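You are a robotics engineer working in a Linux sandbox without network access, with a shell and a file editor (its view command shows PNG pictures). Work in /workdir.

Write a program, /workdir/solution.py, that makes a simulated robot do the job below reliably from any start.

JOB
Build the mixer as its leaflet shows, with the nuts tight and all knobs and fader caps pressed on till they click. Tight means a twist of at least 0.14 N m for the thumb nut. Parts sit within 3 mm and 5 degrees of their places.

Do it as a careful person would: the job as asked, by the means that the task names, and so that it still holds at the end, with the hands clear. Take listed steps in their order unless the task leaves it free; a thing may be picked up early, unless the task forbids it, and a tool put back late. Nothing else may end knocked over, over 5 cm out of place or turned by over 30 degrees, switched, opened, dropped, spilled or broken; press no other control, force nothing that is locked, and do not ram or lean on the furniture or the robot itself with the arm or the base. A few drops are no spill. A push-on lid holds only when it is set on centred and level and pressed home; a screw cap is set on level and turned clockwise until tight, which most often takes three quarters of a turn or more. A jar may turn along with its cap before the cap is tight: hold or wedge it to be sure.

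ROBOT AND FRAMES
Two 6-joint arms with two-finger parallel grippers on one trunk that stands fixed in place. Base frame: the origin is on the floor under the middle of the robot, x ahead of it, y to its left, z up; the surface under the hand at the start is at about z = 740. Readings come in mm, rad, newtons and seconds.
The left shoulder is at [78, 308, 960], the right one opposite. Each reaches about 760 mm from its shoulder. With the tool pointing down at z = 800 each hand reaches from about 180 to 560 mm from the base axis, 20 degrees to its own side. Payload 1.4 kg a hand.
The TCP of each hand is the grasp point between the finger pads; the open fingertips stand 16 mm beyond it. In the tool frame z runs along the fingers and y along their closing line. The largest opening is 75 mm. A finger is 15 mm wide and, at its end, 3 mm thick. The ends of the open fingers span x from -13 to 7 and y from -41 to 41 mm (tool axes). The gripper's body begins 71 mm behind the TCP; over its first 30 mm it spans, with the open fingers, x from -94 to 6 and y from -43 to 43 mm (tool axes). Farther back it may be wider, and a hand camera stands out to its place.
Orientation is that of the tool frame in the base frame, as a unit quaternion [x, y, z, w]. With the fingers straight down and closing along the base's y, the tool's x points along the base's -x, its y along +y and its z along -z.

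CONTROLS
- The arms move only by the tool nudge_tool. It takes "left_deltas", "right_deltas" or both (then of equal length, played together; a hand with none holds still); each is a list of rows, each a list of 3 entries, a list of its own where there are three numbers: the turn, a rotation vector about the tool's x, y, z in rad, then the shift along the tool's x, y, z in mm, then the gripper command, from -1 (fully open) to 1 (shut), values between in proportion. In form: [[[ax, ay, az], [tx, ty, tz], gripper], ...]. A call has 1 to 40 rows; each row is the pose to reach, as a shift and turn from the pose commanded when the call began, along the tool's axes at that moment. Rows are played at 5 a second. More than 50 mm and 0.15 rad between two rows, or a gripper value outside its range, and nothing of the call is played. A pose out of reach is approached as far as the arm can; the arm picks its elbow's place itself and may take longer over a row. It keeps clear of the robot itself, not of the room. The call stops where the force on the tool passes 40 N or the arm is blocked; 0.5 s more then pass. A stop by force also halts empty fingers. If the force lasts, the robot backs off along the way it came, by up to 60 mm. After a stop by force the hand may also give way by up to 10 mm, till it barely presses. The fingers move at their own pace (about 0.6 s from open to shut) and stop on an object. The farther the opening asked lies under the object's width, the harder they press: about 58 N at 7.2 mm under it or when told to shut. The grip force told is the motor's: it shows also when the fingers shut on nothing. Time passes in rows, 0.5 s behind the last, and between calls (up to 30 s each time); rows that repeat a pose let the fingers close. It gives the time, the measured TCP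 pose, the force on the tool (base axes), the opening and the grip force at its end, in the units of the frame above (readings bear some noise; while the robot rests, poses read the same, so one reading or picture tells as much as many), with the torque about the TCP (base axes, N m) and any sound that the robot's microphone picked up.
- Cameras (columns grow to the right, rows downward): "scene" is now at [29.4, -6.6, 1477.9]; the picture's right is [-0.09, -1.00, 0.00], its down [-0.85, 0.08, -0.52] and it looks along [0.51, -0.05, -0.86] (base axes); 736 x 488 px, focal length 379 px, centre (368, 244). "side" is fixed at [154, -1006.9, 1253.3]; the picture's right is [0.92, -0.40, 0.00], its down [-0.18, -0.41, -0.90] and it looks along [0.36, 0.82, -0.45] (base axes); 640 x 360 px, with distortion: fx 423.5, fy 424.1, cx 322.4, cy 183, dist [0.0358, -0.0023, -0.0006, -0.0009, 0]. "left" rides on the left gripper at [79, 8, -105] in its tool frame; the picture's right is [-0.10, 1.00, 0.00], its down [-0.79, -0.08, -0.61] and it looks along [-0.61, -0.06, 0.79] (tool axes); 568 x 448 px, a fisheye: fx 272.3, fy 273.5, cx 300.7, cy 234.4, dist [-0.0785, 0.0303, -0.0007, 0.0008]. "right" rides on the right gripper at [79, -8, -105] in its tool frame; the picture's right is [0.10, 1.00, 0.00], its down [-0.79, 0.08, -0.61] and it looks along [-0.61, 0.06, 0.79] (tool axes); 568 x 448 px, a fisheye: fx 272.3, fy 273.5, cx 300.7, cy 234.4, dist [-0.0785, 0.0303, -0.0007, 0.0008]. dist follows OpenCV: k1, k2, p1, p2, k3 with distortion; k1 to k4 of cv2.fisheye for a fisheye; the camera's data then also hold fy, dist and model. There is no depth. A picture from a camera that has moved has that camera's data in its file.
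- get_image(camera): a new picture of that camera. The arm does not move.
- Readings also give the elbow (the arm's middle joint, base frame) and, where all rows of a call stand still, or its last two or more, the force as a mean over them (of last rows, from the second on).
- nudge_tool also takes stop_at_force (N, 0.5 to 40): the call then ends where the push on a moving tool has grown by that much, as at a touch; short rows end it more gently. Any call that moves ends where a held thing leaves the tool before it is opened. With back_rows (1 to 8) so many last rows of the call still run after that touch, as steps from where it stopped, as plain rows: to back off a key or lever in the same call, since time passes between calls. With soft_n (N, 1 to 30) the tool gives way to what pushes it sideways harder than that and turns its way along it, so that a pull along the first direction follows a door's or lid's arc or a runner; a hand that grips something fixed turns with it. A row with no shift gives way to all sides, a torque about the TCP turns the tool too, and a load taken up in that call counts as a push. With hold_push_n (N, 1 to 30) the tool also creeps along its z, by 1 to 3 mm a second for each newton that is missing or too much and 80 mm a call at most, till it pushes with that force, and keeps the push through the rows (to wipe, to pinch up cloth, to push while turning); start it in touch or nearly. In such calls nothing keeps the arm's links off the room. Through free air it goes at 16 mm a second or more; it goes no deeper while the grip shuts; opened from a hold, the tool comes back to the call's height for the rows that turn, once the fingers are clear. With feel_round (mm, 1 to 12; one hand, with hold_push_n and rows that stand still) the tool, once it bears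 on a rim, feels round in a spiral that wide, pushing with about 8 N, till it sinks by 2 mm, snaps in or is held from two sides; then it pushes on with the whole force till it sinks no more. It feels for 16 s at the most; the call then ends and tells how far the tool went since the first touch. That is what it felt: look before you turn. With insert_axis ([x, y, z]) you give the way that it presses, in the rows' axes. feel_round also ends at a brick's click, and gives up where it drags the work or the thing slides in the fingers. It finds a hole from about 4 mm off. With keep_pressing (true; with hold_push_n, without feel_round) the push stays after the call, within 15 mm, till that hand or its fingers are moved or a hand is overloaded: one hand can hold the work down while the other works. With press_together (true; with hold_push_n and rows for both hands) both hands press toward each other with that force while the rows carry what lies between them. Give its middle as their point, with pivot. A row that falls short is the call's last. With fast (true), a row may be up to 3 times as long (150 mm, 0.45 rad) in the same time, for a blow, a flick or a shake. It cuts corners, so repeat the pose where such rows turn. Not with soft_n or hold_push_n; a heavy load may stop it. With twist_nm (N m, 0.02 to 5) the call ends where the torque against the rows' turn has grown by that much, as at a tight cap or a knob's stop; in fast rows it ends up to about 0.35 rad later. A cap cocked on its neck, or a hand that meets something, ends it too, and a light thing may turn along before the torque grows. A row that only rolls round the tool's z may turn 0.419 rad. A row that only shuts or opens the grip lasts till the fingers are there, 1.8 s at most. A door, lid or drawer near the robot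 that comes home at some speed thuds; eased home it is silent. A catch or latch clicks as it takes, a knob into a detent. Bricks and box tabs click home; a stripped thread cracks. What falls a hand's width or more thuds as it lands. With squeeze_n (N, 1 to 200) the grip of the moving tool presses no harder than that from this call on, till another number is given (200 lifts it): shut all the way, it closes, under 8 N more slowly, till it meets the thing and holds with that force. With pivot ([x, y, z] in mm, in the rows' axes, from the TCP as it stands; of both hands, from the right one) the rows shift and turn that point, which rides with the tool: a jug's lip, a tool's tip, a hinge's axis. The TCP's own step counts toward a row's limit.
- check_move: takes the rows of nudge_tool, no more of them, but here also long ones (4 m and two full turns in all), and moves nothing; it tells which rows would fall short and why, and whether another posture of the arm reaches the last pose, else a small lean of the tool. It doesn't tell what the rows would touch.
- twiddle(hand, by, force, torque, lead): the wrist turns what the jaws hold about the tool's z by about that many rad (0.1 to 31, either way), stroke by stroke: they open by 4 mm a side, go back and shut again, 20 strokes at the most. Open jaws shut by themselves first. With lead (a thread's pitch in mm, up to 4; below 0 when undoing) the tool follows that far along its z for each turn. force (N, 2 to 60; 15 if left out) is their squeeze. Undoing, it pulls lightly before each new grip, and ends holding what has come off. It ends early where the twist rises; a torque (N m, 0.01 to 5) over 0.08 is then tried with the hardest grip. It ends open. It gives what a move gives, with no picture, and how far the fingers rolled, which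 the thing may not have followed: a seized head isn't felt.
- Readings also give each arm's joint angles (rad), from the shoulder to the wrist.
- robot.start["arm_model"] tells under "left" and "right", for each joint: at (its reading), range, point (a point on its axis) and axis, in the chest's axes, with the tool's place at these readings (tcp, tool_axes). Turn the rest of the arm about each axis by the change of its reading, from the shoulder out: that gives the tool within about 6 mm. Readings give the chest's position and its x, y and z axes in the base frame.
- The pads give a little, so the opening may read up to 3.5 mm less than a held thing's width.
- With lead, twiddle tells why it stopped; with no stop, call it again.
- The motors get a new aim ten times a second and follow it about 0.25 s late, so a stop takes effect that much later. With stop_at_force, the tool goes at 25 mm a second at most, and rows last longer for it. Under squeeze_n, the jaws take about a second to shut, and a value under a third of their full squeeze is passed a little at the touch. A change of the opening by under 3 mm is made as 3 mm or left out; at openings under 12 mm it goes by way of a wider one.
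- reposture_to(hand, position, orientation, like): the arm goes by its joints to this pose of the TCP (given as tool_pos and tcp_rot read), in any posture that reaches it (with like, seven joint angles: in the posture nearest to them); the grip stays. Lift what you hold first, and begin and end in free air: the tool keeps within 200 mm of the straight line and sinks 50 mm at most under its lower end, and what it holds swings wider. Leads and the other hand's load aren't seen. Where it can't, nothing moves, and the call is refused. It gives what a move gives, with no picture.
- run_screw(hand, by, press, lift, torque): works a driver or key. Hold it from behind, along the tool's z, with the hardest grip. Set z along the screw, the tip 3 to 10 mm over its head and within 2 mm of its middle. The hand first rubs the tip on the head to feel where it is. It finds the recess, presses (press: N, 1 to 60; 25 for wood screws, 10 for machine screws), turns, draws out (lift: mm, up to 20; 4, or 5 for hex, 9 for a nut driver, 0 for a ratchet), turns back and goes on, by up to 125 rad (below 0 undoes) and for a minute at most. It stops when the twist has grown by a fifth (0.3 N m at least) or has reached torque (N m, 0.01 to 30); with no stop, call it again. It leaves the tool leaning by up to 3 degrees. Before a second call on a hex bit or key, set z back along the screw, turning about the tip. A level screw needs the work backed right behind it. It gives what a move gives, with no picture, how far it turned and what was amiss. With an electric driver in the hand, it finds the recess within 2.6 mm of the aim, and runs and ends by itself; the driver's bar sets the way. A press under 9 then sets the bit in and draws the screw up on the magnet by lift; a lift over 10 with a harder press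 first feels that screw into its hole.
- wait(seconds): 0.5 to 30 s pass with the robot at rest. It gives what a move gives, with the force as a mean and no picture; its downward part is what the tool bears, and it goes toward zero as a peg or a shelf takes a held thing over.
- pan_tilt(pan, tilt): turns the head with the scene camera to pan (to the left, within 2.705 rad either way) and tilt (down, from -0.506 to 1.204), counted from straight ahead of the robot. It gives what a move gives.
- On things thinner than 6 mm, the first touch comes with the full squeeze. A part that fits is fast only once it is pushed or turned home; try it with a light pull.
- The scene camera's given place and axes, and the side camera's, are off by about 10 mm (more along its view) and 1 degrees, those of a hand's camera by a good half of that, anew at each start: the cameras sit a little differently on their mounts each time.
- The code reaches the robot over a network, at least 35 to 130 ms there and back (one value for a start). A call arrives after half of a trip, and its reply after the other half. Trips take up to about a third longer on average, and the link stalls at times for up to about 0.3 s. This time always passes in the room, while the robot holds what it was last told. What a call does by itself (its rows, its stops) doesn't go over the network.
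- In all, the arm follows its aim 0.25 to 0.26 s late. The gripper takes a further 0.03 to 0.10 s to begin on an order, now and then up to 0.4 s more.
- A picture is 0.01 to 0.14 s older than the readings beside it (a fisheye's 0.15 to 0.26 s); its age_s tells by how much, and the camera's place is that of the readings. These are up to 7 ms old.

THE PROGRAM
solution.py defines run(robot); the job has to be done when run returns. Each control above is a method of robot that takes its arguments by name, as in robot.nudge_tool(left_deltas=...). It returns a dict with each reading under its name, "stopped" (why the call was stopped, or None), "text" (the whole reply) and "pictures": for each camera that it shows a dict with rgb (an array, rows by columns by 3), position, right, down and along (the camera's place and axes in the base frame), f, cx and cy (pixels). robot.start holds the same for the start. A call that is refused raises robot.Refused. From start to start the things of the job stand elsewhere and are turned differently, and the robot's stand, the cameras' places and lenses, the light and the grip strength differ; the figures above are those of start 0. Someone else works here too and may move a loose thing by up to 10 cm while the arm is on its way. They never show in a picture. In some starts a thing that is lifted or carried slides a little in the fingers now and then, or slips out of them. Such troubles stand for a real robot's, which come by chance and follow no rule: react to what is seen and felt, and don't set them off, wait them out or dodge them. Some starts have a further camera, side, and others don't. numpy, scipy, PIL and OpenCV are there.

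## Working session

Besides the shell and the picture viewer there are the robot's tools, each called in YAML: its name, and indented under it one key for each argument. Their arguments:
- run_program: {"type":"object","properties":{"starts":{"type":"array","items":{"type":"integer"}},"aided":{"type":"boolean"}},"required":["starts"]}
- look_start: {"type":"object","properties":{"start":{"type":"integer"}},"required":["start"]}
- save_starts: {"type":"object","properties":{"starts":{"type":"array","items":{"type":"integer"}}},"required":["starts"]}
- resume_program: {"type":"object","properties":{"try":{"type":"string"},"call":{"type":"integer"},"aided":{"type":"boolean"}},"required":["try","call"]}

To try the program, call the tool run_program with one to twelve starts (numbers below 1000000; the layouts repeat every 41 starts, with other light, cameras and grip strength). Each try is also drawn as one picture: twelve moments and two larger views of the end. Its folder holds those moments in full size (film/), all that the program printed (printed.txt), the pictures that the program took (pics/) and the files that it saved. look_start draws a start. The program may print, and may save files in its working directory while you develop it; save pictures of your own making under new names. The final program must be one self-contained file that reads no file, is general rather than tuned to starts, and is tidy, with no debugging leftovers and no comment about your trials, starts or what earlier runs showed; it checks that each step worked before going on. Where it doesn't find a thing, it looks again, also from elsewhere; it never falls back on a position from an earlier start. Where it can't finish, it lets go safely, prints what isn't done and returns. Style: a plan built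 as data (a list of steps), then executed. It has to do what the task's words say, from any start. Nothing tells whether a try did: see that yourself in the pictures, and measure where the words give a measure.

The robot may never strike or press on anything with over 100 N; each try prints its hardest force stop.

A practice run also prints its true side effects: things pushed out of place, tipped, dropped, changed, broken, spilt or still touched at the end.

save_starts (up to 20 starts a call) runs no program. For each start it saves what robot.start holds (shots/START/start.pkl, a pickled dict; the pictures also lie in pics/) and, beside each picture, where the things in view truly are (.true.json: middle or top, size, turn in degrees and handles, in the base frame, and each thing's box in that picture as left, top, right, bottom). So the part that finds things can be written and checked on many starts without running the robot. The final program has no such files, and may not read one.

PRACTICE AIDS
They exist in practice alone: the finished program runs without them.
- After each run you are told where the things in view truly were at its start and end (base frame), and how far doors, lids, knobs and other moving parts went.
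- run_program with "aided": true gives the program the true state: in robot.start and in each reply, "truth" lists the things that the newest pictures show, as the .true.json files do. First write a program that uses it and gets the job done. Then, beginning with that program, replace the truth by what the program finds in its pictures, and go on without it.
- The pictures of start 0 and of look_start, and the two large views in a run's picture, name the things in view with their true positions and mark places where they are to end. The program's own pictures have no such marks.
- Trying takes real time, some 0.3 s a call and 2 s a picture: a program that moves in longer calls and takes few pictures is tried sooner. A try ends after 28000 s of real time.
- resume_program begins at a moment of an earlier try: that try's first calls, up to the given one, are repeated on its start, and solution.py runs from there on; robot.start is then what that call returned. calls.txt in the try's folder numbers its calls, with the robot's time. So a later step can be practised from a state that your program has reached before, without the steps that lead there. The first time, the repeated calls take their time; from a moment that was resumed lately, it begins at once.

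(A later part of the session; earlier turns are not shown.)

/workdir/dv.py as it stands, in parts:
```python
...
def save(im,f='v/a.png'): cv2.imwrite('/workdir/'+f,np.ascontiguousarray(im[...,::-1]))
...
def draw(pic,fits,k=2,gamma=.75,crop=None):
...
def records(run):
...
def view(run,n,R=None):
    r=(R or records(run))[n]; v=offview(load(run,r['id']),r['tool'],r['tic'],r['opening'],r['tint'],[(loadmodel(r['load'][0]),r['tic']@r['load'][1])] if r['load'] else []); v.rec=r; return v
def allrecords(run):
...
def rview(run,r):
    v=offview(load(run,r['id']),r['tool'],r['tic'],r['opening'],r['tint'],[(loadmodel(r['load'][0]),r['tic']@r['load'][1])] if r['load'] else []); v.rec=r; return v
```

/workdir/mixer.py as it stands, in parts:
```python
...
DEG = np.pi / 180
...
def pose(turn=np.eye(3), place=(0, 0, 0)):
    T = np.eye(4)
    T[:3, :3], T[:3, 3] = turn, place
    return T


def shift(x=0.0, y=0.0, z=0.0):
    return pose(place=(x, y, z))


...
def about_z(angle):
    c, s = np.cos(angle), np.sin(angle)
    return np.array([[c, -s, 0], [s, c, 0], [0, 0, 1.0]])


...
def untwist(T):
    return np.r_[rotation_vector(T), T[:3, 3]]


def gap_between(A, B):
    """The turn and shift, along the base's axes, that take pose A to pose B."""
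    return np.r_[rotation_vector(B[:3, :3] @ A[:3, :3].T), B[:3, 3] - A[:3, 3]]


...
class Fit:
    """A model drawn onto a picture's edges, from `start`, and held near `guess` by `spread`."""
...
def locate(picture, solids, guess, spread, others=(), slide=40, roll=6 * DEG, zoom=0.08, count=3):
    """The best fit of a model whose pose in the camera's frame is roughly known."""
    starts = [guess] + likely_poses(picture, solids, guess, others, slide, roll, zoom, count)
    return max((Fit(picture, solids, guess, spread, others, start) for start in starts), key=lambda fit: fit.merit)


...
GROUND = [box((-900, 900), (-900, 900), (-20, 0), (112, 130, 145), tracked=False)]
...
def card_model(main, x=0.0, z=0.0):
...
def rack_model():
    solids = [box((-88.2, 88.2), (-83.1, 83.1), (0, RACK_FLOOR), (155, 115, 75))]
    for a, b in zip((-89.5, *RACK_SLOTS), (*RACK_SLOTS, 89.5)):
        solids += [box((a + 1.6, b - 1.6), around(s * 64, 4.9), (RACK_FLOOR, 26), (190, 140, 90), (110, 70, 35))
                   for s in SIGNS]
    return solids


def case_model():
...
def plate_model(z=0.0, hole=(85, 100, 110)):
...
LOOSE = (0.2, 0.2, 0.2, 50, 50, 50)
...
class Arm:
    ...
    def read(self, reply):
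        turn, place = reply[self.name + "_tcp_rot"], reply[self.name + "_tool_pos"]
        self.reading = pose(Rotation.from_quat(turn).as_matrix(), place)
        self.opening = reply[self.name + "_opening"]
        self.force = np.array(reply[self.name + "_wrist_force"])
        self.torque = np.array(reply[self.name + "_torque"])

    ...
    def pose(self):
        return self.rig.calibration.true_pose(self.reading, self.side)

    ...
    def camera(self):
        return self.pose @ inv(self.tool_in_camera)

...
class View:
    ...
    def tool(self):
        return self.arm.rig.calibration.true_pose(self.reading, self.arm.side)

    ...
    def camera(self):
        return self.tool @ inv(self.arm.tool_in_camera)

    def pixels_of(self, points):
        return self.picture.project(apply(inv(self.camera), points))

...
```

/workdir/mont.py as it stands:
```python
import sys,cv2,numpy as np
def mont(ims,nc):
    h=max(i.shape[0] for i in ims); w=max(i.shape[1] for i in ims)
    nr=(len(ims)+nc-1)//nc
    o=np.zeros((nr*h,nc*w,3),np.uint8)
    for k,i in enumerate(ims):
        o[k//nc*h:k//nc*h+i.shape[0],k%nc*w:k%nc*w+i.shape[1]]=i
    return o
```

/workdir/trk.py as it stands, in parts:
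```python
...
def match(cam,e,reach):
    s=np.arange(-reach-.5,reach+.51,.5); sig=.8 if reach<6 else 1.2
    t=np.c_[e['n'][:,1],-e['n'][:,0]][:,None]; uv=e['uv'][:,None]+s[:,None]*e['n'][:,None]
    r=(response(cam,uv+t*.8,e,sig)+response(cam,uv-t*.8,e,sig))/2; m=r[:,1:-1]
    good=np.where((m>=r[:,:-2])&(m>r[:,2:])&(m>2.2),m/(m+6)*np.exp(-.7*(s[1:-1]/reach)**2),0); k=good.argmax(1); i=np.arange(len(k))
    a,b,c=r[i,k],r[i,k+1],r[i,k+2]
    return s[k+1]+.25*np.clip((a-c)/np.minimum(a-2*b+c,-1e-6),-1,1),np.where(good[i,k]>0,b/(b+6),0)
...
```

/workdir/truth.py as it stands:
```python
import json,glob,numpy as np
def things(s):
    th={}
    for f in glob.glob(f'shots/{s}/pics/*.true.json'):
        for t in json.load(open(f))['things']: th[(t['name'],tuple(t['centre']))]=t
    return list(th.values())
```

View /workdir/v/a.png

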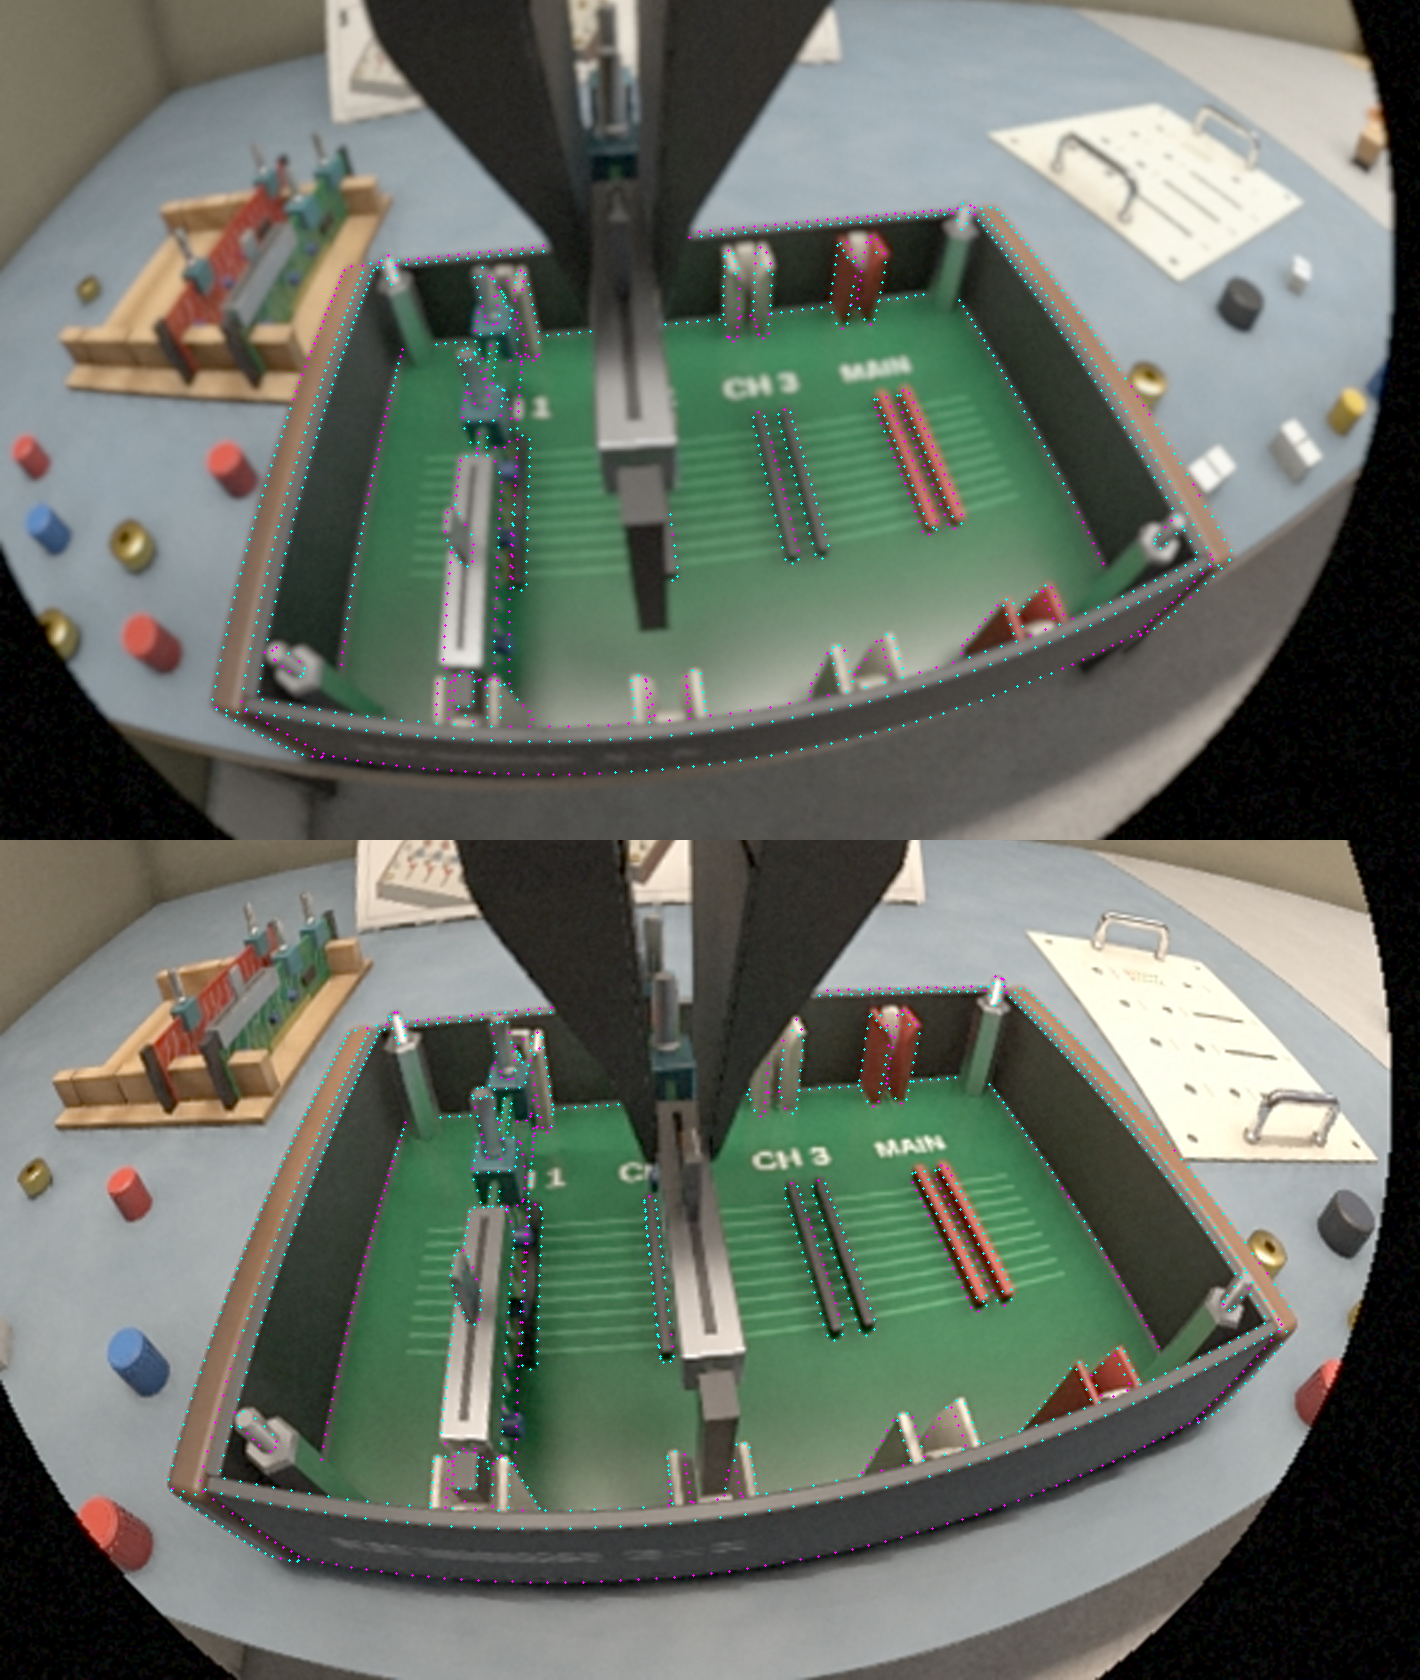

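```bash
cd /workdir; cat > t48.py <<'E'
from dv import *
import re,collections
Q=collections.defaultdict(list)
for d in sorted(glob.glob('runs/03[0-9]_*')):
    try: L=open(d+'/out.txt').read().split('\n')
    except: continue
    closed=False; q=collections.defaultdict(list)
    for l in L:
        if 'STEP thumb nut 1' in l: closed=True
        m=re.match(r'\s+see (\w+) (\w) #\d+ q([\d.]+)',l)
        if m: q[m[1]+('C' if closed and m[1]=='case' else '')+m[2]].append(float(m[3]))
    print(d[5:],' '.join('%s %.2f/%.2f'%(k,min(v),np.median(v)) for k,v in sorted(q.items())))
rng=np.random.default_rng(1)
for run in ('037_start11','037_start6','037_start9'):
    A=allrecords(run); W=collections.defaultdict(list)
    for r in [r for r in A if r['n']>30 and r['n']<300][::4][:16]:
        v=rview(run,r)
        for k,m in (('case',case_model()),('rack',rack_model()+card_model(True,22,6)+card_model(False,66,6)),('plate',plate_model())):
            T=r['things'][k]
            if norm(T[:2,3]-v.tool[:2,3])>200: continue
            for _ in range(3):
                a=rng.uniform(0,6.3); g=shift(*rng.uniform(30,100)*np.array([np.cos(a),np.sin(a),0]))@T@pose(about_z(rng.uniform(-.3,.3)))
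                f=locate(v.picture,m+GROUND,inv(v.camera)@g,LOOSE,[v.fingers,*v.held],20)
                e=norm(gap_between(T,v.camera@f.pose)[3:])
                if e>15 and hasattr(f,'outline') and len(f.outline)>100: W[k].append(f.quality)
    print(run,{k:np.sort(v)[-4:].round(2) for k,v in W.items()})
E
python3 t48.py
```

```text
030_start1 caseCl 0.67/0.76 caseCr 0.72/0.75 casel 0.68/0.71 caser 0.70/0.78 plater 0.91/0.98 rackl 0.81/0.91
030_start10 
030_start12 caseCl 0.62/0.73 caseCr 0.71/0.79 casel 0.66/0.70 caser 0.84/0.84 plater 0.89/0.92 rackl 0.80/0.84 rackr 0.81/0.81
030_start13 caseCl 0.63/0.75 caseCr 0.68/0.78 casel 0.65/0.70 caser 0.79/0.87 plater 0.90/1.00 rackl 0.75/0.85 rackr 0.85/0.85
030_start16 caseCl 0.61/0.74 caseCr 0.67/0.80 casel 0.66/0.72 caser 0.73/0.77 plater 0.89/0.93 rackl 0.77/0.86
030_start2 caseCl 0.64/0.74 caseCr 0.67/0.75 casel 0.68/0.71 caser 0.77/0.82 plater 1.00/1.00 rackl 0.80/0.85
030_start4 caseCl 0.67/0.79 caseCr 0.73/0.79 casel 0.71/0.74 caser 0.72/0.81 plater 0.91/1.00 rackl 0.84/0.88
030_start7 caseCl 0.60/0.72 caseCr 0.69/0.75 casel 0.62/0.66 caser 0.76/0.78 plater 0.89/0.97 rackl 0.76/0.86
031_start0 casel 0.63/0.72 caser 0.61/0.68 plater 0.76/0.76 rackl 0.79/0.79
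031_start10 casel 0.63/0.73 caser 0.64/0.78 plater 0.86/0.91 rackl 0.75/0.78
031_start24 casel 0.68/0.77 caser 0.71/0.86 plater 0.90/0.99 rackl 0.78/0.82 rackr 0.81/0.82
033_start10 casel 0.66/0.78 caser 0.68/0.73 plater 0.87/0.90 rackl 0.76/0.78
033_start24 casel 0.67/0.74 caser 0.72/0.84 plater 0.94/0.99 rackl 0.81/0.83 rackr 0.83/0.83
034_start10 casel 0.70/0.78 caser 0.66/0.72 plater 0.86/0.86 rackl 0.77/0.78
034_start24 casel 0.68/0.77 caser 0.74/0.81 plater 1.00/1.00 rackl 0.82/0.82
035_start3 caseCl 0.73/0.81 caseCr 0.70/0.81 casel 0.71/0.73 caser 0.73/0.75 plater 0.90/1.00 rackl 0.80/0.86
035_start41 casel 0.74/0.78 caser 0.70/0.81 plater 0.80/0.90 rackl 0.76/0.79 rackr 0.77/0.79
035_start42 caseCl 0.65/0.74 caseCr 0.73/0.78 casel 0.61/0.65 caser 0.71/0.72 platel 0.80/0.81 plater 0.90/0.99 rackl 0.75/0.84
035_start48 caseCl 0.74/0.81 caseCr 0.67/0.80 casel 0.68/0.73 caser 0.78/0.79 plater 0.90/0.98 rackl 0.83/0.87
035_start5 caseCl 0.68/0.79 caseCr 0.71/0.77 casel 0.72/0.75 caser 0.74/0.75 plater 0.93/1.00 rackl 0.82/0.85
035_start51 caseCl 0.70/0.80 caseCr 0.72/0.80 casel 0.70/0.74 caser 0.62/0.69 plater 0.86/0.94 rackl 0.80/0.89
035_start57 caseCl 0.67/0.78 caseCr 0.71/0.82 casel 0.67/0.74 caser 0.71/0.77 plater 0.89/0.93 rackl 0.79/0.87
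035_start65 caseCl 0.63/0.71 caseCr 0.68/0.79 casel 0.63/0.68 caser 0.72/0.79 plater 0.99/1.00 rackl 0.78/0.85 rackr 0.81/0.81
036_start17 casel 0.87/0.87 plater 1.00/1.00 rackl 0.83/0.83
037_start11 casel 0.61/0.69 caser 0.74/0.79 plater 0.90/0.94 rackl 0.71/0.81 rackr 0.74/0.78
037_start17 caseCl 0.71/0.81 caseCr 0.71/0.83 casel 0.70/0.73 caser 0.71/0.83 plater 0.93/0.99 rackl 0.81/0.93
037_start41 caseCl 0.66/0.74 caseCr 0.68/0.80 casel 0.67/0.72 caser 0.69/0.76 plater 0.79/0.97 rackl 0.76/0.84
037_start6 casel 0.69/0.70 caser 0.81/0.82 plater 0.92/0.92 rackl 0.82/0.88
037_start8 casel 0.65/0.74 caser 0.71/0.76 plater 0.92/0.94 rackl 0.75/0.81
037_start9 caseCl 0.62/0.79 caseCr 0.72/0.80 casel 0.67/0.71 caser 0.81/0.85 plater 0.92/1.00 rackl 0.78/0.85
037_start11 {'case': array([0.36, 0.42, 0.45, 0.61]), 'rack': array([0.22, 0.39, 0.4 , 0.41])}
037_start6 {'case': array([0.37, 0.4 , 0.41, 0.5 ]), 'rack': array([0.22, 0.25, 0.4 , 0.4 ])}
037_start9 {'case': array([0.28, 0.28, 0.29, 0.39]), 'rack': array([0.21, 0.36, 0.39, 0.44]), 'plate': array([0.15, 0.52, 0.58])}
```

```bash
cd /workdir; cat > t49.py <<'E'
from dv import *
import sys
for run,ns in (('037_start6',(184,186,201,203,233,237)),('037_start11',(174,178,181,183,236)),('037_start9',None)):
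    R=records(run)
    if ns is None: ns=[n for n in R if R[n]['load'] and R[n]['load'][0]=='card'][:10]
    for n in ns:
        v=view(run,n,R); r=R[n]; X=r['load'][1]
        main=r['opening']<5; m=card_model(main)
        thing='case' if abs(v.tool[1,3])<130 else 'rack'
        behind=[v.fingers,((case_model() if thing=='case' else rack_model())+GROUND,inv(v.camera)@r['things'][thing])]
        t=max((t for t in r['truth'] if 'card' in t['name']),key=lambda t:t['centre'][2])
        print(run,n,'main' if main else '','true dz %.1f'%(t['centre'][2]-30.2-(v.tool@X)[2,3]),end=' | ')
        for z in (0,-6,-12,-18):
            g=r['tic']@X@shift(z=z)
            f=Fit(v.picture,m,g,(0.05,0.01,0.01,1,4,4),behind,reaches=(8,5,3,2,2),spacing=2.0)
            d=untwist(inv(X)@inv(r['tic'])@f.pose)
            print('q%.2f n%d (%.1f %.1f %.1f; %.1f)'%(f.quality,len(f.outline),*d[3:],d[0]/DEG),end='  ')
        print()
E
python3 t49.py
```

```text
037_start6 184  true dz -0.0 | q0.61 n354 (-0.7 2.0 1.2; 0.4)  q0.45 n347 (0.2 3.1 -2.3; -0.4)  q0.24 n327 (1.1 5.1 -19.3; -0.5)  q0.27 n330 (-0.4 0.8 -17.4; -0.7)  
037_start6 186  true dz -0.4 | q0.61 n368 (0.7 -0.3 0.1; -0.2)  q0.61 n368 (0.7 -0.3 0.1; -0.1)  q0.31 n345 (1.8 7.3 -20.5; 2.3)  q0.24 n318 (-0.1 1.2 -19.7; -1.7)  
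037_start6 201  true dz -14.8 | q0.40 n382 (-0.6 -2.6 0.5; -2.6)  q0.39 n364 (-0.5 1.3 -6.7; 2.6)  q0.69 n360 (-0.2 -0.6 -14.6; 0.1)  q0.69 n360 (-0.2 -0.6 -14.6; 0.1)  
037_start6 203  true dz -13.9 | q0.39 n384 (-0.4 -3.2 0.7; -2.9)  q0.49 n344 (0.8 6.6 -13.5; 3.5)  q0.75 n355 (0.7 -0.9 -14.5; -0.0)  q0.74 n354 (0.7 -0.8 -14.5; 0.0)  
037_start6 233  true dz -14.7 | q0.34 n366 (-1.4 -2.8 0.5; -2.9)  q0.46 n356 (-0.7 -0.3 -5.3; 2.0)  q0.67 n354 (-0.5 -0.6 -14.6; -0.1)  q0.67 n355 (-0.5 -0.6 -14.6; -0.1)  
037_start6 237  true dz -14.5 | q0.38 n347 (-1.8 -1.0 -0.4; -2.0)  q0.46 n354 (-0.8 0.4 -5.3; 2.5)  q0.66 n354 (-0.1 -0.9 -14.5; -0.2)  q0.65 n353 (-0.1 -0.8 -14.5; -0.2)  
037_start11 174  true dz -1.0 | q0.57 n367 (-0.2 -0.3 2.0; -1.0)  q0.31 n389 (0.5 -7.1 0.0; -1.0)  q0.29 n361 (-0.6 3.3 -12.4; 1.1)  q0.30 n346 (-0.7 0.8 -17.4; -2.8)  
037_start11 178  true dz -2.0 | q0.63 n375 (-0.3 0.4 -0.2; 0.2)  q0.63 n375 (-0.3 0.5 -0.3; 0.2)  q0.28 n390 (-0.8 -4.2 -6.7; -0.3)  q0.31 n345 (-0.3 1.6 -19.3; -1.7)  
037_start11 181  true dz -4.7 | q0.55 n381 (-0.2 2.4 -3.8; -0.5)  q0.55 n382 (-0.2 2.4 -3.8; -0.5)  q0.30 n379 (-0.1 2.7 -11.5; 1.7)  q0.27 n362 (-0.4 1.5 -22.2; -2.4)  
037_start11 183  true dz -0.7 | q0.51 n368 (0.2 -1.7 0.4; -0.9)  q0.52 n369 (0.2 -1.5 0.3; -0.8)  q0.28 n353 (0.1 0.8 -12.3; 0.5)  q0.31 n362 (-0.2 2.3 -19.8; -1.8)  
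037_start11 236  true dz -1.1 | q0.50 n434 (0.5 -2.9 -0.4; -2.7)  q0.57 n439 (0.6 -3.5 0.9; -0.4)  q0.45 n442 (0.4 -2.9 -1.1; -3.0)  q0.32 n397 (-0.3 -6.0 -17.2; -3.5)  
037_start9 166  true dz -1.3 | q0.54 n319 (0.3 0.6 -1.2; 0.6)  q0.54 n320 (0.5 0.6 -1.2; 0.6)  q0.32 n288 (-0.9 -2.7 -15.1; -2.1)  q0.34 n283 (-0.8 -3.6 -18.6; -4.2)  
037_start9 170  true dz 0.4 | q0.57 n322 (0.2 -0.2 0.2; -0.1)  q0.57 n322 (0.2 -0.1 0.1; -0.0)  q0.22 n302 (0.8 0.2 -15.7; -1.3)  q0.31 n276 (0.0 2.5 -20.5; -1.7)  
037_start9 187  true dz -0.8 | q0.57 n318 (-0.3 1.3 -0.6; 0.5)  q0.57 n320 (-0.3 1.3 -0.6; 0.5)  q0.36 n277 (0.2 4.6 -18.7; -0.0)  q0.31 n324 (0.4 -4.2 -15.7; 2.0)  
037_start9 191  true dz 0.1 | q0.70 n322 (-0.1 -0.7 0.6; -0.2)  q0.70 n322 (-0.1 -0.6 0.5; -0.2)  q0.27 n299 (1.8 4.1 -17.3; 0.3)  q0.27 n277 (0.0 2.5 -19.4; 0.9)  
037_start9 207  true dz -1.4 | q0.56 n318 (0.8 1.3 -1.6; 0.6)  q0.55 n318 (0.8 1.4 -1.7; 0.6)  q0.30 n283 (-0.7 -4.1 -17.6; -4.5)  q0.30 n286 (-0.7 -4.4 -18.8; -5.3)  
037_start9 210  true dz 0.6 | q0.59 n321 (-0.4 -1.0 0.9; -0.3)  q0.59 n321 (-0.4 -0.7 0.8; -0.2)  q0.26 n300 (0.5 0.7 -15.5; -1.0)  q0.25 n300 (1.0 3.6 -20.5; -1.3)  
037_start9 228 main true dz -1.6 | q0.63 n281 (0.7 0.1 -0.8; 0.6)  q0.63 n281 (0.7 0.1 -0.9; 0.6)  q0.50 n277 (0.8 1.0 -3.6; 0.3)  q0.18 n251 (1.4 2.5 -22.0; 0.5)  
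037_start9 232 main true dz -1.3 | q0.58 n286 (0.0 -0.4 0.0; -0.3)  q0.59 n286 (0.0 -0.5 -0.0; -0.4)  q0.44 n278 (0.5 0.7 -3.4; -0.6)  q0.22 n254 (2.1 5.4 -22.9; 0.6)  
```

```bash
cd /workdir; sed -n 1,215p src/g_planning.py
```

```text
# ---------------------------------------------------------------- choosing grips, places and ways

TILTS = np.arange(0, 53, 4) * DEG
STEEPEST_FIT = 33 * DEG  # a hand that leans more cannot see whether a part is over its pin
FACING = -90 * DEG  # the mixer's yaw when its faders are nearest to the robot
CASE_HALF, PLATE_HALF = (137, 91), (125, 90)
CASE_BERTH, PLATE_BERTH = 31.0, 20.0  # a part that stands nearer to one of them cannot be taken
OVER_PARTS, OVER_CASE = 45.0, 104.0  # heights at which the faceplate is carried
WIDTHS = {"nut": (19,), "red": (17,), "blue": (17,), "yellow": (17,), "black": (28,), "cap": (24, 13)}
FINGER_HEIGHTS = {"nut": 2.8, "cap": 3.5}  # of the fingertips over a part's foot; knobs are held higher


def turned(angles):
    return np.array([pose(about_z(angle)) for angle in angles])


def pinch(tilt, height=0.0):
    """The tool pose that leans towards +x with its fingertips over the origin, their lowest corner at height."""
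    ahead = 6 * max(0, np.tan(tilt - 20 * DEG))
    return hand_pose((ahead, 0, height + 6 * abs(np.sin(tilt))), 0, tilt) @ shift(-1.2, 0, -16)


def hand_points(opening):
    """Points on the outside of the fingers, the gripper's body and its camera, in the tool's frame."""
    zs, *columns = np.array(FINGER)[::-1].T
    points = []
    for z, s in itertools.product((16, 10, 3, -5, -14, -24, -35, -48, -60), SIGNS):
        x0, x1, _, thickness = (np.interp(z, zs, column) for column in columns)
        margin = 0.14 * max(0, -14 - z)
        xs = np.linspace(x0 - margin, x1 + margin, 3 if z > -20 else 5)
        points += [(x, s * (opening / 2 + y), z) for x in xs for y in (0, thickness + margin)]
    points += itertools.product(np.linspace(-97, 9, 7), np.linspace(-46, 46, 7), [-68])
    points += itertools.product((-97, -62, -27, 9), (-46, -15, 15, 46), [-150])
    points += [(x, y, z) for x, z in ((66, -115), (80, -104), (93, -94), (112, -119)) for y in (-24, 0, 24)]
    return np.array(points + [(x, 0, -100) for x in (25, 40, 55)], float)


def clearance(poses, opening, relief):
    """How high the hand stays over a relief, for one tool pose or many."""
    points = hand_points(opening) @ np.swapaxes(poses[..., :3, :3], -1, -2) + poses[..., None, :3, 3]
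    return (points[..., 2] - TABLE - relief[cells(points)]).min(-1)


def awkwardness(arm, poses, lift):
    """A cost, in degrees of tilt, for tool poses that are to be left or reached from `lift` mm above."""
    margin = np.minimum(ease(poses, arm.side), ease(shift(z=lift) @ poses, arm.side))
    roll = backward(poses, arm.side)[..., 5]
    return np.where(margin > 0, 8 * (1 - np.cos(roll - arm.rig.favourite_roll)) + 40 * np.maximum(0.1 - margin, 0), np.inf)


class Grips:
    """Every way in which an arm can hold a small part at T, by tilt, yaw and width, with its cost."""

    def __init__(self, arm, kind, T, relief, lift):
        self.arm, self.widths = arm, WIDTHS[kind]
        yaws = np.arange(0, 360, 90 if kind == "cap" else 15) * DEG + (90 * DEG if kind == "cap" else 0)
        holds = turned(yaws) @ np.array([pinch(tilt, FINGER_HEIGHTS.get(kind, 5.0)) for tilt in TILTS])[:, None]
        self.holds = holds.reshape(len(TILTS), -1, len(self.widths), 4, 4)[:, :, ::-1]
        self.costs = awkwardness(arm, T @ self.holds, lift)
        for k, width in enumerate(self.widths):
            costs = self.costs[..., k]
            usable = np.isfinite(costs)
            costs[usable] += np.where(clearance(T @ self.holds[:, :, k][usable], width + 12, relief) > 0.5, 0, np.inf)

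    def best(self, tilt, k):
        return self.holds[tilt, self.costs[tilt, :, k].argmin(), k]

    def room(self):
        """For each grip on a round part, how far (rad) the hand can turn clockwise from it."""
        usable = np.isfinite(self.costs)
        steps = np.logical_and.accumulate([np.roll(usable, k, 1) for k in range(usable.shape[1])]).sum(0)
        return np.maximum(steps - 1, 0) * 2 * np.pi / usable.shape[1]


class Transfer:
    """The cheapest way to take a part with one set of grips and leave it with another."""

    def __init__(self, start, end):
        costs = start.costs.min(1) + end.costs.min(1) + TILTS[:, None] / DEG
        tilt, k = np.unravel_index(costs.argmin(), costs.shape)
        self.arm, self.cost, self.width = start.arm, costs[tilt, k], start.widths[k]
        self.take, self.leave = start.best(tilt, k), end.best(tilt, k)


def rim(half, step=14):
    """Points on and within the outline of a rectangle."""
    xs, ys = (np.linspace(-h, h, int(2 * h / step) + 2) for h in half)
    return np.array([(x, y, 0, 1) for x in xs for y in ys if abs(x) == xs[-1] or abs(y) == ys[-1] or x in xs[::4] and y in ys[::4]])


def under(poses, half, image):
    """An image's values under a rectangle, for each of its poses."""
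    return image[cells(rim(half) @ np.swapaxes(poses, -1, -2))]


def outside(poses, half, points):
    """How far points lie outside a rectangle, for each of its poses."""
    local = (np.reshape(points, (-1, 2)) - poses[..., None, :2, 3]) @ poses[..., :2, :2]
    return (abs(local) - half).max(-1)


def glide(start, end, turn):
    """Poses along a straight way on which a thing turns evenly by an angle."""
    way = end[:3, 3] - start[:3, 3]
    parts = np.linspace(0, 1, int(max(norm(way) / 12, abs(turn) / (4 * DEG))) + 2)
    return np.array([pose(about_z(part * turn) @ start[:3, :3], start[:3, 3] + part * way) for part in parts])


def turns_between(start, end):
    short = wrap(yaw_of(end) - yaw_of(start))
    return short, short - np.copysign(2 * np.pi, short)


class Planner:
    """Works out moves on the bench's map."""

    def __init__(self, bench):
        self.bench, self.arms = bench, bench.rig.arms

    def transfer(self, part, goal, lift=25):
        """The best way for either arm to carry a part straight to a goal."""
        relief = self.bench.obstacles([part])
        return min((Transfer(Grips(arm, part.kind, part.pose, relief, 8), Grips(arm, part.kind, goal, relief, lift))
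                    for arm in self.arms), key=lambda transfer: transfer.cost)

    def seat_grips(self, arm, seat, relief):
        """The grips with which an arm can put a part on its seat and, if it is a nut, begin to turn it."""
        grips = Grips(arm, seat.kind, self.bench.place("case") @ seat.home, relief, 30)
        if seat.kind == "nut":
            grips.costs = np.where(grips.room() > 0.7, grips.costs - 5 * np.minimum(grips.room(), 2), np.inf)
        # Looking in over a corner, the camera sees too little of the faceplate past the fingers.
        grips.costs += 60 * np.maximum(np.cross(UP, grips.holds[..., :3, 1]) @ seat.home[:3, 3] / 135 - 0.5, 0)
        grips.costs[TILTS > STEEPEST_FIT] = np.inf
        return grips

    def fitting(self, seat):
        """The loose part that is easiest to put on a seat, and its transfer."""
        ends = [self.seat_grips(arm, seat, self.bench.obstacles()) for arm in self.arms]
        options = [(part, Transfer(Grips(end.arm, part.kind, part.pose, self.bench.obstacles([part]), 8), end))
                   for part in self.bench.parts if part.kind == seat.kind for end in ends]
        if not options:
            raise Trouble(f"no {seat.kind} part is to be seen")
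        return min(options, key=lambda option: option[1].cost)

    def stroke(self, seat):
        """The arm, the hold and the angle of the clockwise stroke that runs a nut down soonest."""
        home, relief, options = self.bench.place("case") @ seat.home, self.bench.obstacles(), []
        relief[norm(GRID - home[:2, 3], axis=-1) < 16] = PLATE_TOP
        for arm in self.arms:
            grips = Grips(arm, "nut", home, relief, 30)
            for tilt, holds, room in zip(TILTS, grips.holds, grips.room()):
                options.append((min(room.max(), 4) - 2 * tilt, arm, holds[room.argmax(), 0], room.max()))
        _, arm, hold, angle = max(options, key=lambda option: option[0] + 9 * (option[3] > 0.5))
        if angle < 0.5:
            raise Trouble("there is no room to turn the nut")
        return arm, hold, angle

    def poke(self, top):
        """The arm and the pose of shut fingers that press most squarely on a place on the mixer."""
        holds = turned(np.arange(0, 360, 15) * DEG) @ np.array([pinch(tilt) for tilt in TILTS])[:, None]
        costs = np.array([awkwardness(arm, self.bench.place("case") @ top @ holds, 30) + TILTS[:, None] / DEG for arm in self.arms])
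        arm, tilt, yaw = np.unravel_index(costs.argmin(), costs.shape)
        return self.arms[arm], holds[tilt, yaw]

    def rake(self, part):
        """The arm and the tool poses with which shut fingers, laid on their side, bear on a far part and slide it closer."""
        corners, relief = np.vstack([solid.corners for solid in PART_MODELS[part.kind]]), self.bench.obstacles([part])
        wide = cv2.dilate(relief, disc(14))
        choices = (6, 2, -2, -6), (0, 12, -12, 24, -24), (50, 54, 58, 62), (98, -98), self.arms
        for beyond, aside, tilt, roll, arm in itertools.product(*choices):
            out = part.place - ARM_BASE[:2] * [1, arm.side]
            start = on_table(*part.place, np.arctan2(out[1], out[0]) + aside * DEG)
            far_edge = apply(inv(start) @ part.pose, corners)[:, 0].max()
            hold = hand_pose((far_edge + beyond, 0, corners[:, 2].max()), 0, tilt * DEG) @ pose(about_z(roll * DEG), (0, 0, -16))
            way = np.array([start @ shift(-back) for back in range(0, 50, 8)])
            if ease(way @ hold, arm.side).min() > 0 and clearance(way @ hold, 0, relief).min() > 2 and not wide[cells(way[:, :3, 3])].any():
                return arm, way @ hold
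        raise Trouble(f"the {part.kind} part is out of reach")

    def spot_for(self, arm):
        """A free place on the table where a hand can stand the part that it holds."""
        held, relief = arm.pose @ arm.load.pose, self.bench.obstacles()
        for spot in self.spots(Part(arm.load.kind, held)):
            places = spot @ turned(np.arange(0, 360, 15) * DEG)
            poses = places @ inv(arm.load.pose)
            costs = awkwardness(arm, poses, 25) + np.where(clearance(shift(z=4) @ poses, arm.opening + 14, relief) > 0, 0, np.inf)
            if np.isfinite(costs.min()):
                return places[costs.argmin()]
        raise Trouble(f"there is no room to put the {arm.load.kind} part down")

    def low_way(self, arm, goal):
        """The way on which a hand takes its part to a goal no higher than it must, so that a slip does little harm."""
        way, relief = np.array(arm.way_to(goal, 0, 18)[:-1]), self.bench.obstacles()
        feet = (way @ arm.load.pose)[:, :3, 3]
        below = np.maximum(cv2.dilate(relief, disc(22))[cells(feet)], 18)
        lifts = 8 - np.minimum(feet[:, 2] - TABLE - below, clearance(way, arm.opening, cv2.dilate(relief, disc(6))))
        heights = np.minimum(way[:, 2, 3] - TABLE + np.maximum(lifts, 0), CRUISE)
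        heights = np.lib.stride_tricks.sliding_window_view(np.pad(heights, 1), 3).max(1)
        return [arm.raised(T, height) for T, height in zip(way, heights)] + [goal]

    def spots(self, part, keep_clear=lambda places: True):
        """Places on the table where a part can stand well away from all else, handiest first."""
        taken = (self.bench.obstacles([part]) > 0) | ~self.bench.table & ~self.bench.low
        room, inland = (cv2.distanceTransform(mask.astype(np.uint8), cv2.DIST_L2, 5)[::6, ::6] * CELL
                        for mask in (~taken, self.bench.table))
        places = GRID[::6, ::6]
        reach = np.min([norm(places - ARM_BASE[:2] * [1, arm.side], axis=-1) for arm in self.arms], 0)
        costs = 0.5 * np.maximum(reach, 440) + 0.1 * norm(places - part.place, axis=-1) + 0.15 * inland - 2 * np.minimum(room, 42)
        costs += 0.5 * np.maximum(BODY_FRONT + 150 - places[..., 0], 0)
        good = (room > 27) & (inland > 24) & (reach > 220)
        places, costs = places[good], costs[good]
        costs = np.where(keep_clear(places), costs, np.inf)
        return [on_table(*places[k], FACING) for k in np.argsort(costs) if np.isfinite(costs[k])]

    def in_the_way(self, path, half, margin):
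```

```bash
cd /workdir; cat src/e_views.py; grep -n "" runs/037_start17/out.txt | grep -v " see " | tail -22 | cut -c1-200
```

```text
# ---------------------------------------------------------------- what a hand camera sees on the table

CELL, GRID_CORNER = 2.5, np.array([100.0, -800.0])
GRID = GRID_CORNER + CELL * np.moveaxis(np.indices((350, 620)), 0, -1)
# Colours as they differ from the table's: the range of hue (degrees) and of strength, in log ratios.
TINTS = {"blue": (105, 165, 0.2, 9), "red": (-28, 10, 0.45, 9), "yellow": (-96, -54, 0.38, 9), "wood": (-62, -38, 0.4, 9),
         "green": (-165, -115, 0.35, 9), "pale": (-85, -25, 0.1, 0.4), "table": (-181, 181, -1, 0.075)}


def disc(radius):
    return cv2.getStructuringElement(cv2.MORPH_ELLIPSE, (2 * int(radius / CELL) + 1,) * 2)


def cells(points):
    index = np.round((points[..., :2] - GRID_CORNER) / CELL).astype(int)
    return tuple(np.moveaxis(np.clip(index, 0, np.array(GRID.shape[:2]) - 1), -1, 0))


class Part:
    """A nut, knob or cap that stands loose on the table."""

    def __init__(self, kind, T, weight=1.0):
        self.kind, self.pose, self.weight = kind, T, weight

    @property
    def place(self):
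        return self.pose[:2, 3]


class View:
    """A hand camera's picture, placed in the room by the newest calibration."""

    def __init__(self, arm):
        self.arm, self.picture = arm, arm.picture()
        self.reading, self.fingers, self.held = arm.reading, arm.fingers(), arm.carried()
        logs = np.log(cv2.GaussianBlur(self.picture.rgb.astype(np.float32), (0, 0), 0.8) + 10)
        self.light, tint = np.exp(logs.max(-1)), logs[..., ::2] - logs[..., 1:2]
        if arm.table_tint is None:
            tints = self.on_grid(np.dstack([tint, self.light]), 0, GRID[100:240:2, 120:520:2]).reshape(-1, 3)
            counts, *edges = np.histogram2d(*tints[tints[:, 2] > 55, :2].T, 30, [[-0.3, 0.06], [-0.12, 0.24]])
            peak = np.unravel_index(cv2.GaussianBlur(counts, (0, 0), 1).argmax(), counts.shape)
            arm.table_tint = np.array([edge[k:k + 2].mean() for edge, k in zip(edges, peak)])
        self.tint = tint - arm.table_tint
        hue, strength = np.arctan2(self.tint[..., 1], self.tint[..., 0]) / DEG, norm(self.tint, axis=-1)
        self.masks = {name: (a < hue) & (hue < b) & (c < strength) & (strength < d) for name, (a, b, c, d) in TINTS.items()}
        self.masks["table"] &= self.light > 42
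        self.masks["pale"] &= self.light > 100

    @property
    def tool(self):
        return self.arm.rig.calibration.true_pose(self.reading, self.arm.side)

    @property
    def camera(self):
        return self.tool @ inv(self.arm.tool_in_camera)

    def pixels_of(self, points):
        return self.picture.project(apply(inv(self.camera), points))

    def on_grid(self, image, height, grid=GRID):
        """An image of the picture's size, laid onto the level plane at a height over the table."""
        pixels = self.pixels_of(np.dstack([grid, np.full(grid.shape[:2], TABLE + height)]))
        pixels = np.where(self.picture.shows(pixels)[..., None], pixels, -9).astype(np.float32)
        return cv2.remap(image.astype(np.float32), pixels[..., 0], pixels[..., 1], cv2.INTER_LINEAR)

    def covered(self, scene=()):
        """The pixels that show the fingers, something of the scene, or nothing of use."""
        pixels = np.moveaxis(np.indices(self.light.shape)[::-1, 1::3, 1::3], 0, -1)
        bodies = [self.fingers, *self.held] + [(solids, inv(self.camera) @ T) for solids, T in scene]
        hit = cast(bodies, self.picture.rays(pixels.reshape(-1, 2)))[1].reshape(pixels.shape[:2]) >= 0
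        hit = (hit | ~self.picture.shows(pixels)).astype(np.uint8)
        return cv2.dilate(cv2.resize(hit, self.light.shape[::-1], interpolation=cv2.INTER_NEAREST), np.ones((3, 3))) > 0

    def best_rectangle(self, tint, half, height):
        """The score and pose of the rectangle on the table that a colour fills best."""
        inside, table = (self.on_grid(self.masks[name], height, GRID[::2, ::2]) for name in (tint, "table"))
        offsets = (np.moveaxis(np.indices((75, 75)), 0, -1) - 37) * 2 * CELL
        trials = []
        for yaw in np.arange(0, 180, 7.5) * DEG:
            beyond = (abs(offsets @ about_z(yaw)[:2, :2]) - half).max(-1)
            core, ring = (beyond < 0) * 1.0, ((beyond > 0) & (beyond < 25)) * 1.0
            scores = sum(cv2.filter2D(image, -1, kernel, borderType=cv2.BORDER_CONSTANT)
                         for image, kernel in ((inside, core - 2 * ring), (table, 0.3 * ring - core))) / core.sum()
            trials.append((scores.max(), on_table(*GRID[::2, ::2].reshape(-1, 2)[scores.argmax()], yaw)))
        return max(trials, key=lambda trial: trial[0])

    def likeness(self, solids, T):
        """How well the picture's reds and greens agree with those of a model at T in the camera's frame."""
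        pixels = np.moveaxis(np.indices(self.light.shape)[::-1, ::2, ::2], 0, -1).reshape(-1, 2)
        pixels = pixels[self.picture.shows(pixels)]
        colour, index, _ = cast([(solids, T), self.fingers, *self.held], self.picture.rays(pixels))
        own = (index >= 0) & (index < len(solids)) & (colour[:, 0] > 0)
        if own.sum() < 50:
            return 0.0
        redness = np.log((colour[own, 0] + 10) / (colour[own, 1] + 10))
        return np.corrcoef(redness, self.tint[pixels[own, 1], pixels[own, 0], 0])[0, 1]

    def fit_part(self, kind, T):
        """Fits a part that stands on the table near T."""
        spread = (1e-3, 1e-3, 0.5 if kind == "cap" else 1e-3, 20, 20, 0.5)
        return Fit(self.picture, PART_MODELS[kind] + GROUND, inv(self.camera) @ T, spread, [self.fingers],
                   reaches=(5, 3, 2, 2), spacing=2.0)

    def find_part(self, kind, T):
        """The pose of a part that stands within a finger's width or two of T, or None."""
        camera, cap = self.camera, kind == "cap"
        solids = PART_MODELS[kind] + (GROUND if T[2, 3] < TABLE + 30 else PLATE_GROUND)

        def grounded(seen):
            ray = seen[:3, 3] + 9 * UP - camera[:3, 3]
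            return pose(about_z(yaw_of(seen)), camera[:3, 3] + ray * (T[2, 3] + 9 - camera[2, 3]) / ray[2] - 9 * UP)

        starts = likely_poses(self.picture, solids, inv(camera) @ T, [self.fingers], 28, 20 * DEG * cap, 0, 4)
        fits = [Fit(self.picture, solids, inv(camera) @ grounded(near), (1e-3, 1e-3, 0.5 if cap else 1e-3, 20, 20, 6),
                    [self.fingers], reaches=(5, 3, 2, 2), spacing=2.0) for near in [T] + [camera @ start for start in starts]]
        fits = [fit for fit in fits if fit.quality > 0.55 and self.is_coloured_like(kind, fit.pose)]
        return grounded(camera @ max(fits, key=lambda fit: fit.merit).pose) if fits else None

    def is_coloured_like(self, kind, T):
        """Whether the picture has a part's colour where that part would be at T in the camera's frame."""
        points = [(x, y, z) for x in (-5, 0, 5) for y in (-5, 0, 5) for z in (4, 8, 12)]
        pixels = self.picture.project(apply(T, points))
        rows, columns = np.round(pixels[self.picture.shows(pixels)]).astype(int).T[::-1]
        counts = {name: self.masks[name][rows, columns].sum() for name in ("red", "blue", "yellow")}
        own = "yellow" if kind == "nut" else kind
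        return counts[own] > 8 if own in counts else max(counts.values()) < 6

    def has_even_top(self, place):
        """Whether a yellow part has the evenly lit top of a knob, and not the gleam and the hole of a nut."""
        patch = np.array([(x, y, 0) for x in range(-4, 5) for y in range(-4, 5) if x * x + y * y <= 20])
        colours = self.picture.colours(self.pixels_of(place + 18 * UP + patch[::2, None] + patch)) + 10
        light, blueness = colours.sum(-1), np.log(colours[..., 2] / colours[..., 1]).mean(1) - self.arm.table_tint[1]
        return (light.std(1) / light.mean(1) + np.maximum(blueness + 0.35, 0)).min() < 0.065

    def parts(self, scene, table):
        """The loose parts in the picture. scene: the large things; table: the cells of the table's top."""
        camera, free = self.camera, ~self.covered(scene)
        coloured = self.masks["red"] | self.masks["blue"] | self.masks["yellow"]
        plain = ~self.masks["table"] & ~cv2.dilate(coloured.astype(np.uint8), np.ones((5, 5))).astype(bool)
        found = []
        for tint, mask in [(name, self.masks[name]) for name in ("red", "blue", "yellow")] + [("plain", plain)]:
            mask = cv2.morphologyEx((mask & free).astype(np.uint8), cv2.MORPH_OPEN, np.ones((2, 2)))
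            for contour in cv2.findContours(mask, cv2.RETR_CCOMP, cv2.CHAIN_APPROX_SIMPLE)[0]:
                if cv2.contourArea(contour) < 700:
                    cv2.drawContours(mask, [cv2.convexHull(contour) if tint == "yellow" else contour], -1, 1, -1)
            depth = cv2.GaussianBlur(cv2.distanceTransform(mask, cv2.DIST_L2, 5), (0, 0), 1)
            peaks = np.argwhere((depth > 2) & (depth == cv2.dilate(depth, np.ones((9, 9)))))
            for row, column in sorted(peaks, key=lambda peak: -depth[tuple(peak)]):
                ray = camera[:3, :3] @ self.picture.rays((column, row))
                distance = (TABLE + 8 - camera[2, 3]) / min(ray[2], -0.01)
                spot, scale = camera[:3, 3] + distance * ray, distance / self.picture.focal[0]
                radius = (depth[row, column] + 0.8) * scale
                if distance > 620 or not 5 < radius < 20 or not table[cells(spot)]:
                    continue
                angles = np.arange(24) * np.pi / 12
                ring = (column, row) + np.c_[np.cos(angles), np.sin(angles)] * (radius + 10) / scale
                ring = np.round(ring[self.picture.shows(ring)]).astype(int).T[::-1]
                if self.masks["table"][tuple(ring)].sum() >= 9 and all(norm(p.place - spot[:2]) > 14 for p in found):
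                    found += self.name_part(tint, radius, spot, distance)
        return found

    def name_part(self, tint, radius, spot, distance):
        """The part, if any, that fits a round blob of a tint."""
        if tint == "yellow":
            trials = [("yellow" if self.has_even_top(spot - 8 * UP) else "nut", 0)]
        elif tint == "plain":
            trials = [("black", 0)] if radius > 11.7 else [("cap", yaw * DEG) for yaw in range(0, 180, 30)]
        else:
            trials = [(tint, 0)]
        fits = [(kind, self.fit_part(kind, on_table(*spot[:2], yaw))) for kind, yaw in trials]
        kind, fit = max(fits, key=lambda named: named[1].merit)
        T = levelled(self.camera @ fit.pose)
        sure = fit.quality > (0.3 if kind == "nut" else 0.5)
        return [Part(kind, T, (0.5 + fit.quality / 2) * (300 / distance) ** 3)] if sure else []


308:    held (0.9,5.5,0.4)
309:    held (-0.0,0.8,-8.4)
310:[829-850] thread R(op12.2) cap@-23,-38 -> (422.8,5.7,739.7;-86.2)
311:    #851  heard: snap
312:[850-851] press R(op12.2) (384.9,26.0,813.6;97.1) 9 -> True
314:[855-855] height_on_pin vr (-28.6,-30.3,241.8;173.8) cap@-23,-38 -> 1.07
315:STEP fader cap 3 #855 t1783
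316:fader cap 3: the cap part is not where it was
317:[857-861] free_hands -> 
331:SURVEY #883 case(422.4,5.7,740.0;-86.1) rack(525.3,315.8,740.0;-91.4) cap(744,-111)
332:fader cap 3: the cap part is not where it was
333:[885-889] free_hands -> 
348:SURVEY #911 case(422.2,5.4,740.0;-86.1) rack(525.1,315.2,740.0;-91.5) cap(744,-111)
349:fader cap 3: the cap part is not where it was
350:[913-917] free_hands -> 
365:SURVEY #939 case(422.0,5.4,740.0;-86.1) rack(524.8,314.4,740.0;88.5) cap(745,-111)
366:fader cap 3: the cap part is not where it was
367:[941-945] free_hands -> 
382:SURVEY #967 case(421.8,5.4,740.0;-86.1) rack(524.9,315.1,740.0;-91.4) cap(744,-112)
383:fader cap 3: the cap part is not where it was
384:[969-973] free_hands -> 
385:Not done: fader cap 3, last look
```

```bash
cd /workdir; cat > t50.py <<'E'
from dv import *
run='037_start17'; R=records(run); ims=[]
for n in (857,885):
    v=view(run,n,R); r=R[n]
    print(n,v.tool[:3,3],v.camera[:3,3],[(t['centre'],t['yaw']) for t in r['truth'] if 'cap' in t['name']])
    im=draw(v.picture,[],k=1.3)
    px=v.pixels_of(np.array([[744,-111,746.]]))[0]; print(px)
    cv2.circle(im,(int((568-px[0])*1.3),int((448-px[1])*1.3)),25,(255,255,0),1); ims.append(im)
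save(np.hstack(ims))
E
python3 t50.py
```

```text
857 [752.57 -97.85 803.21] [637.3  -36.81 866.73] []
[213.9  232.57]
885 [ 752.95 -103.32  804.03] [638.5  -40.95 867.75] []
[212.75 224.39]
```

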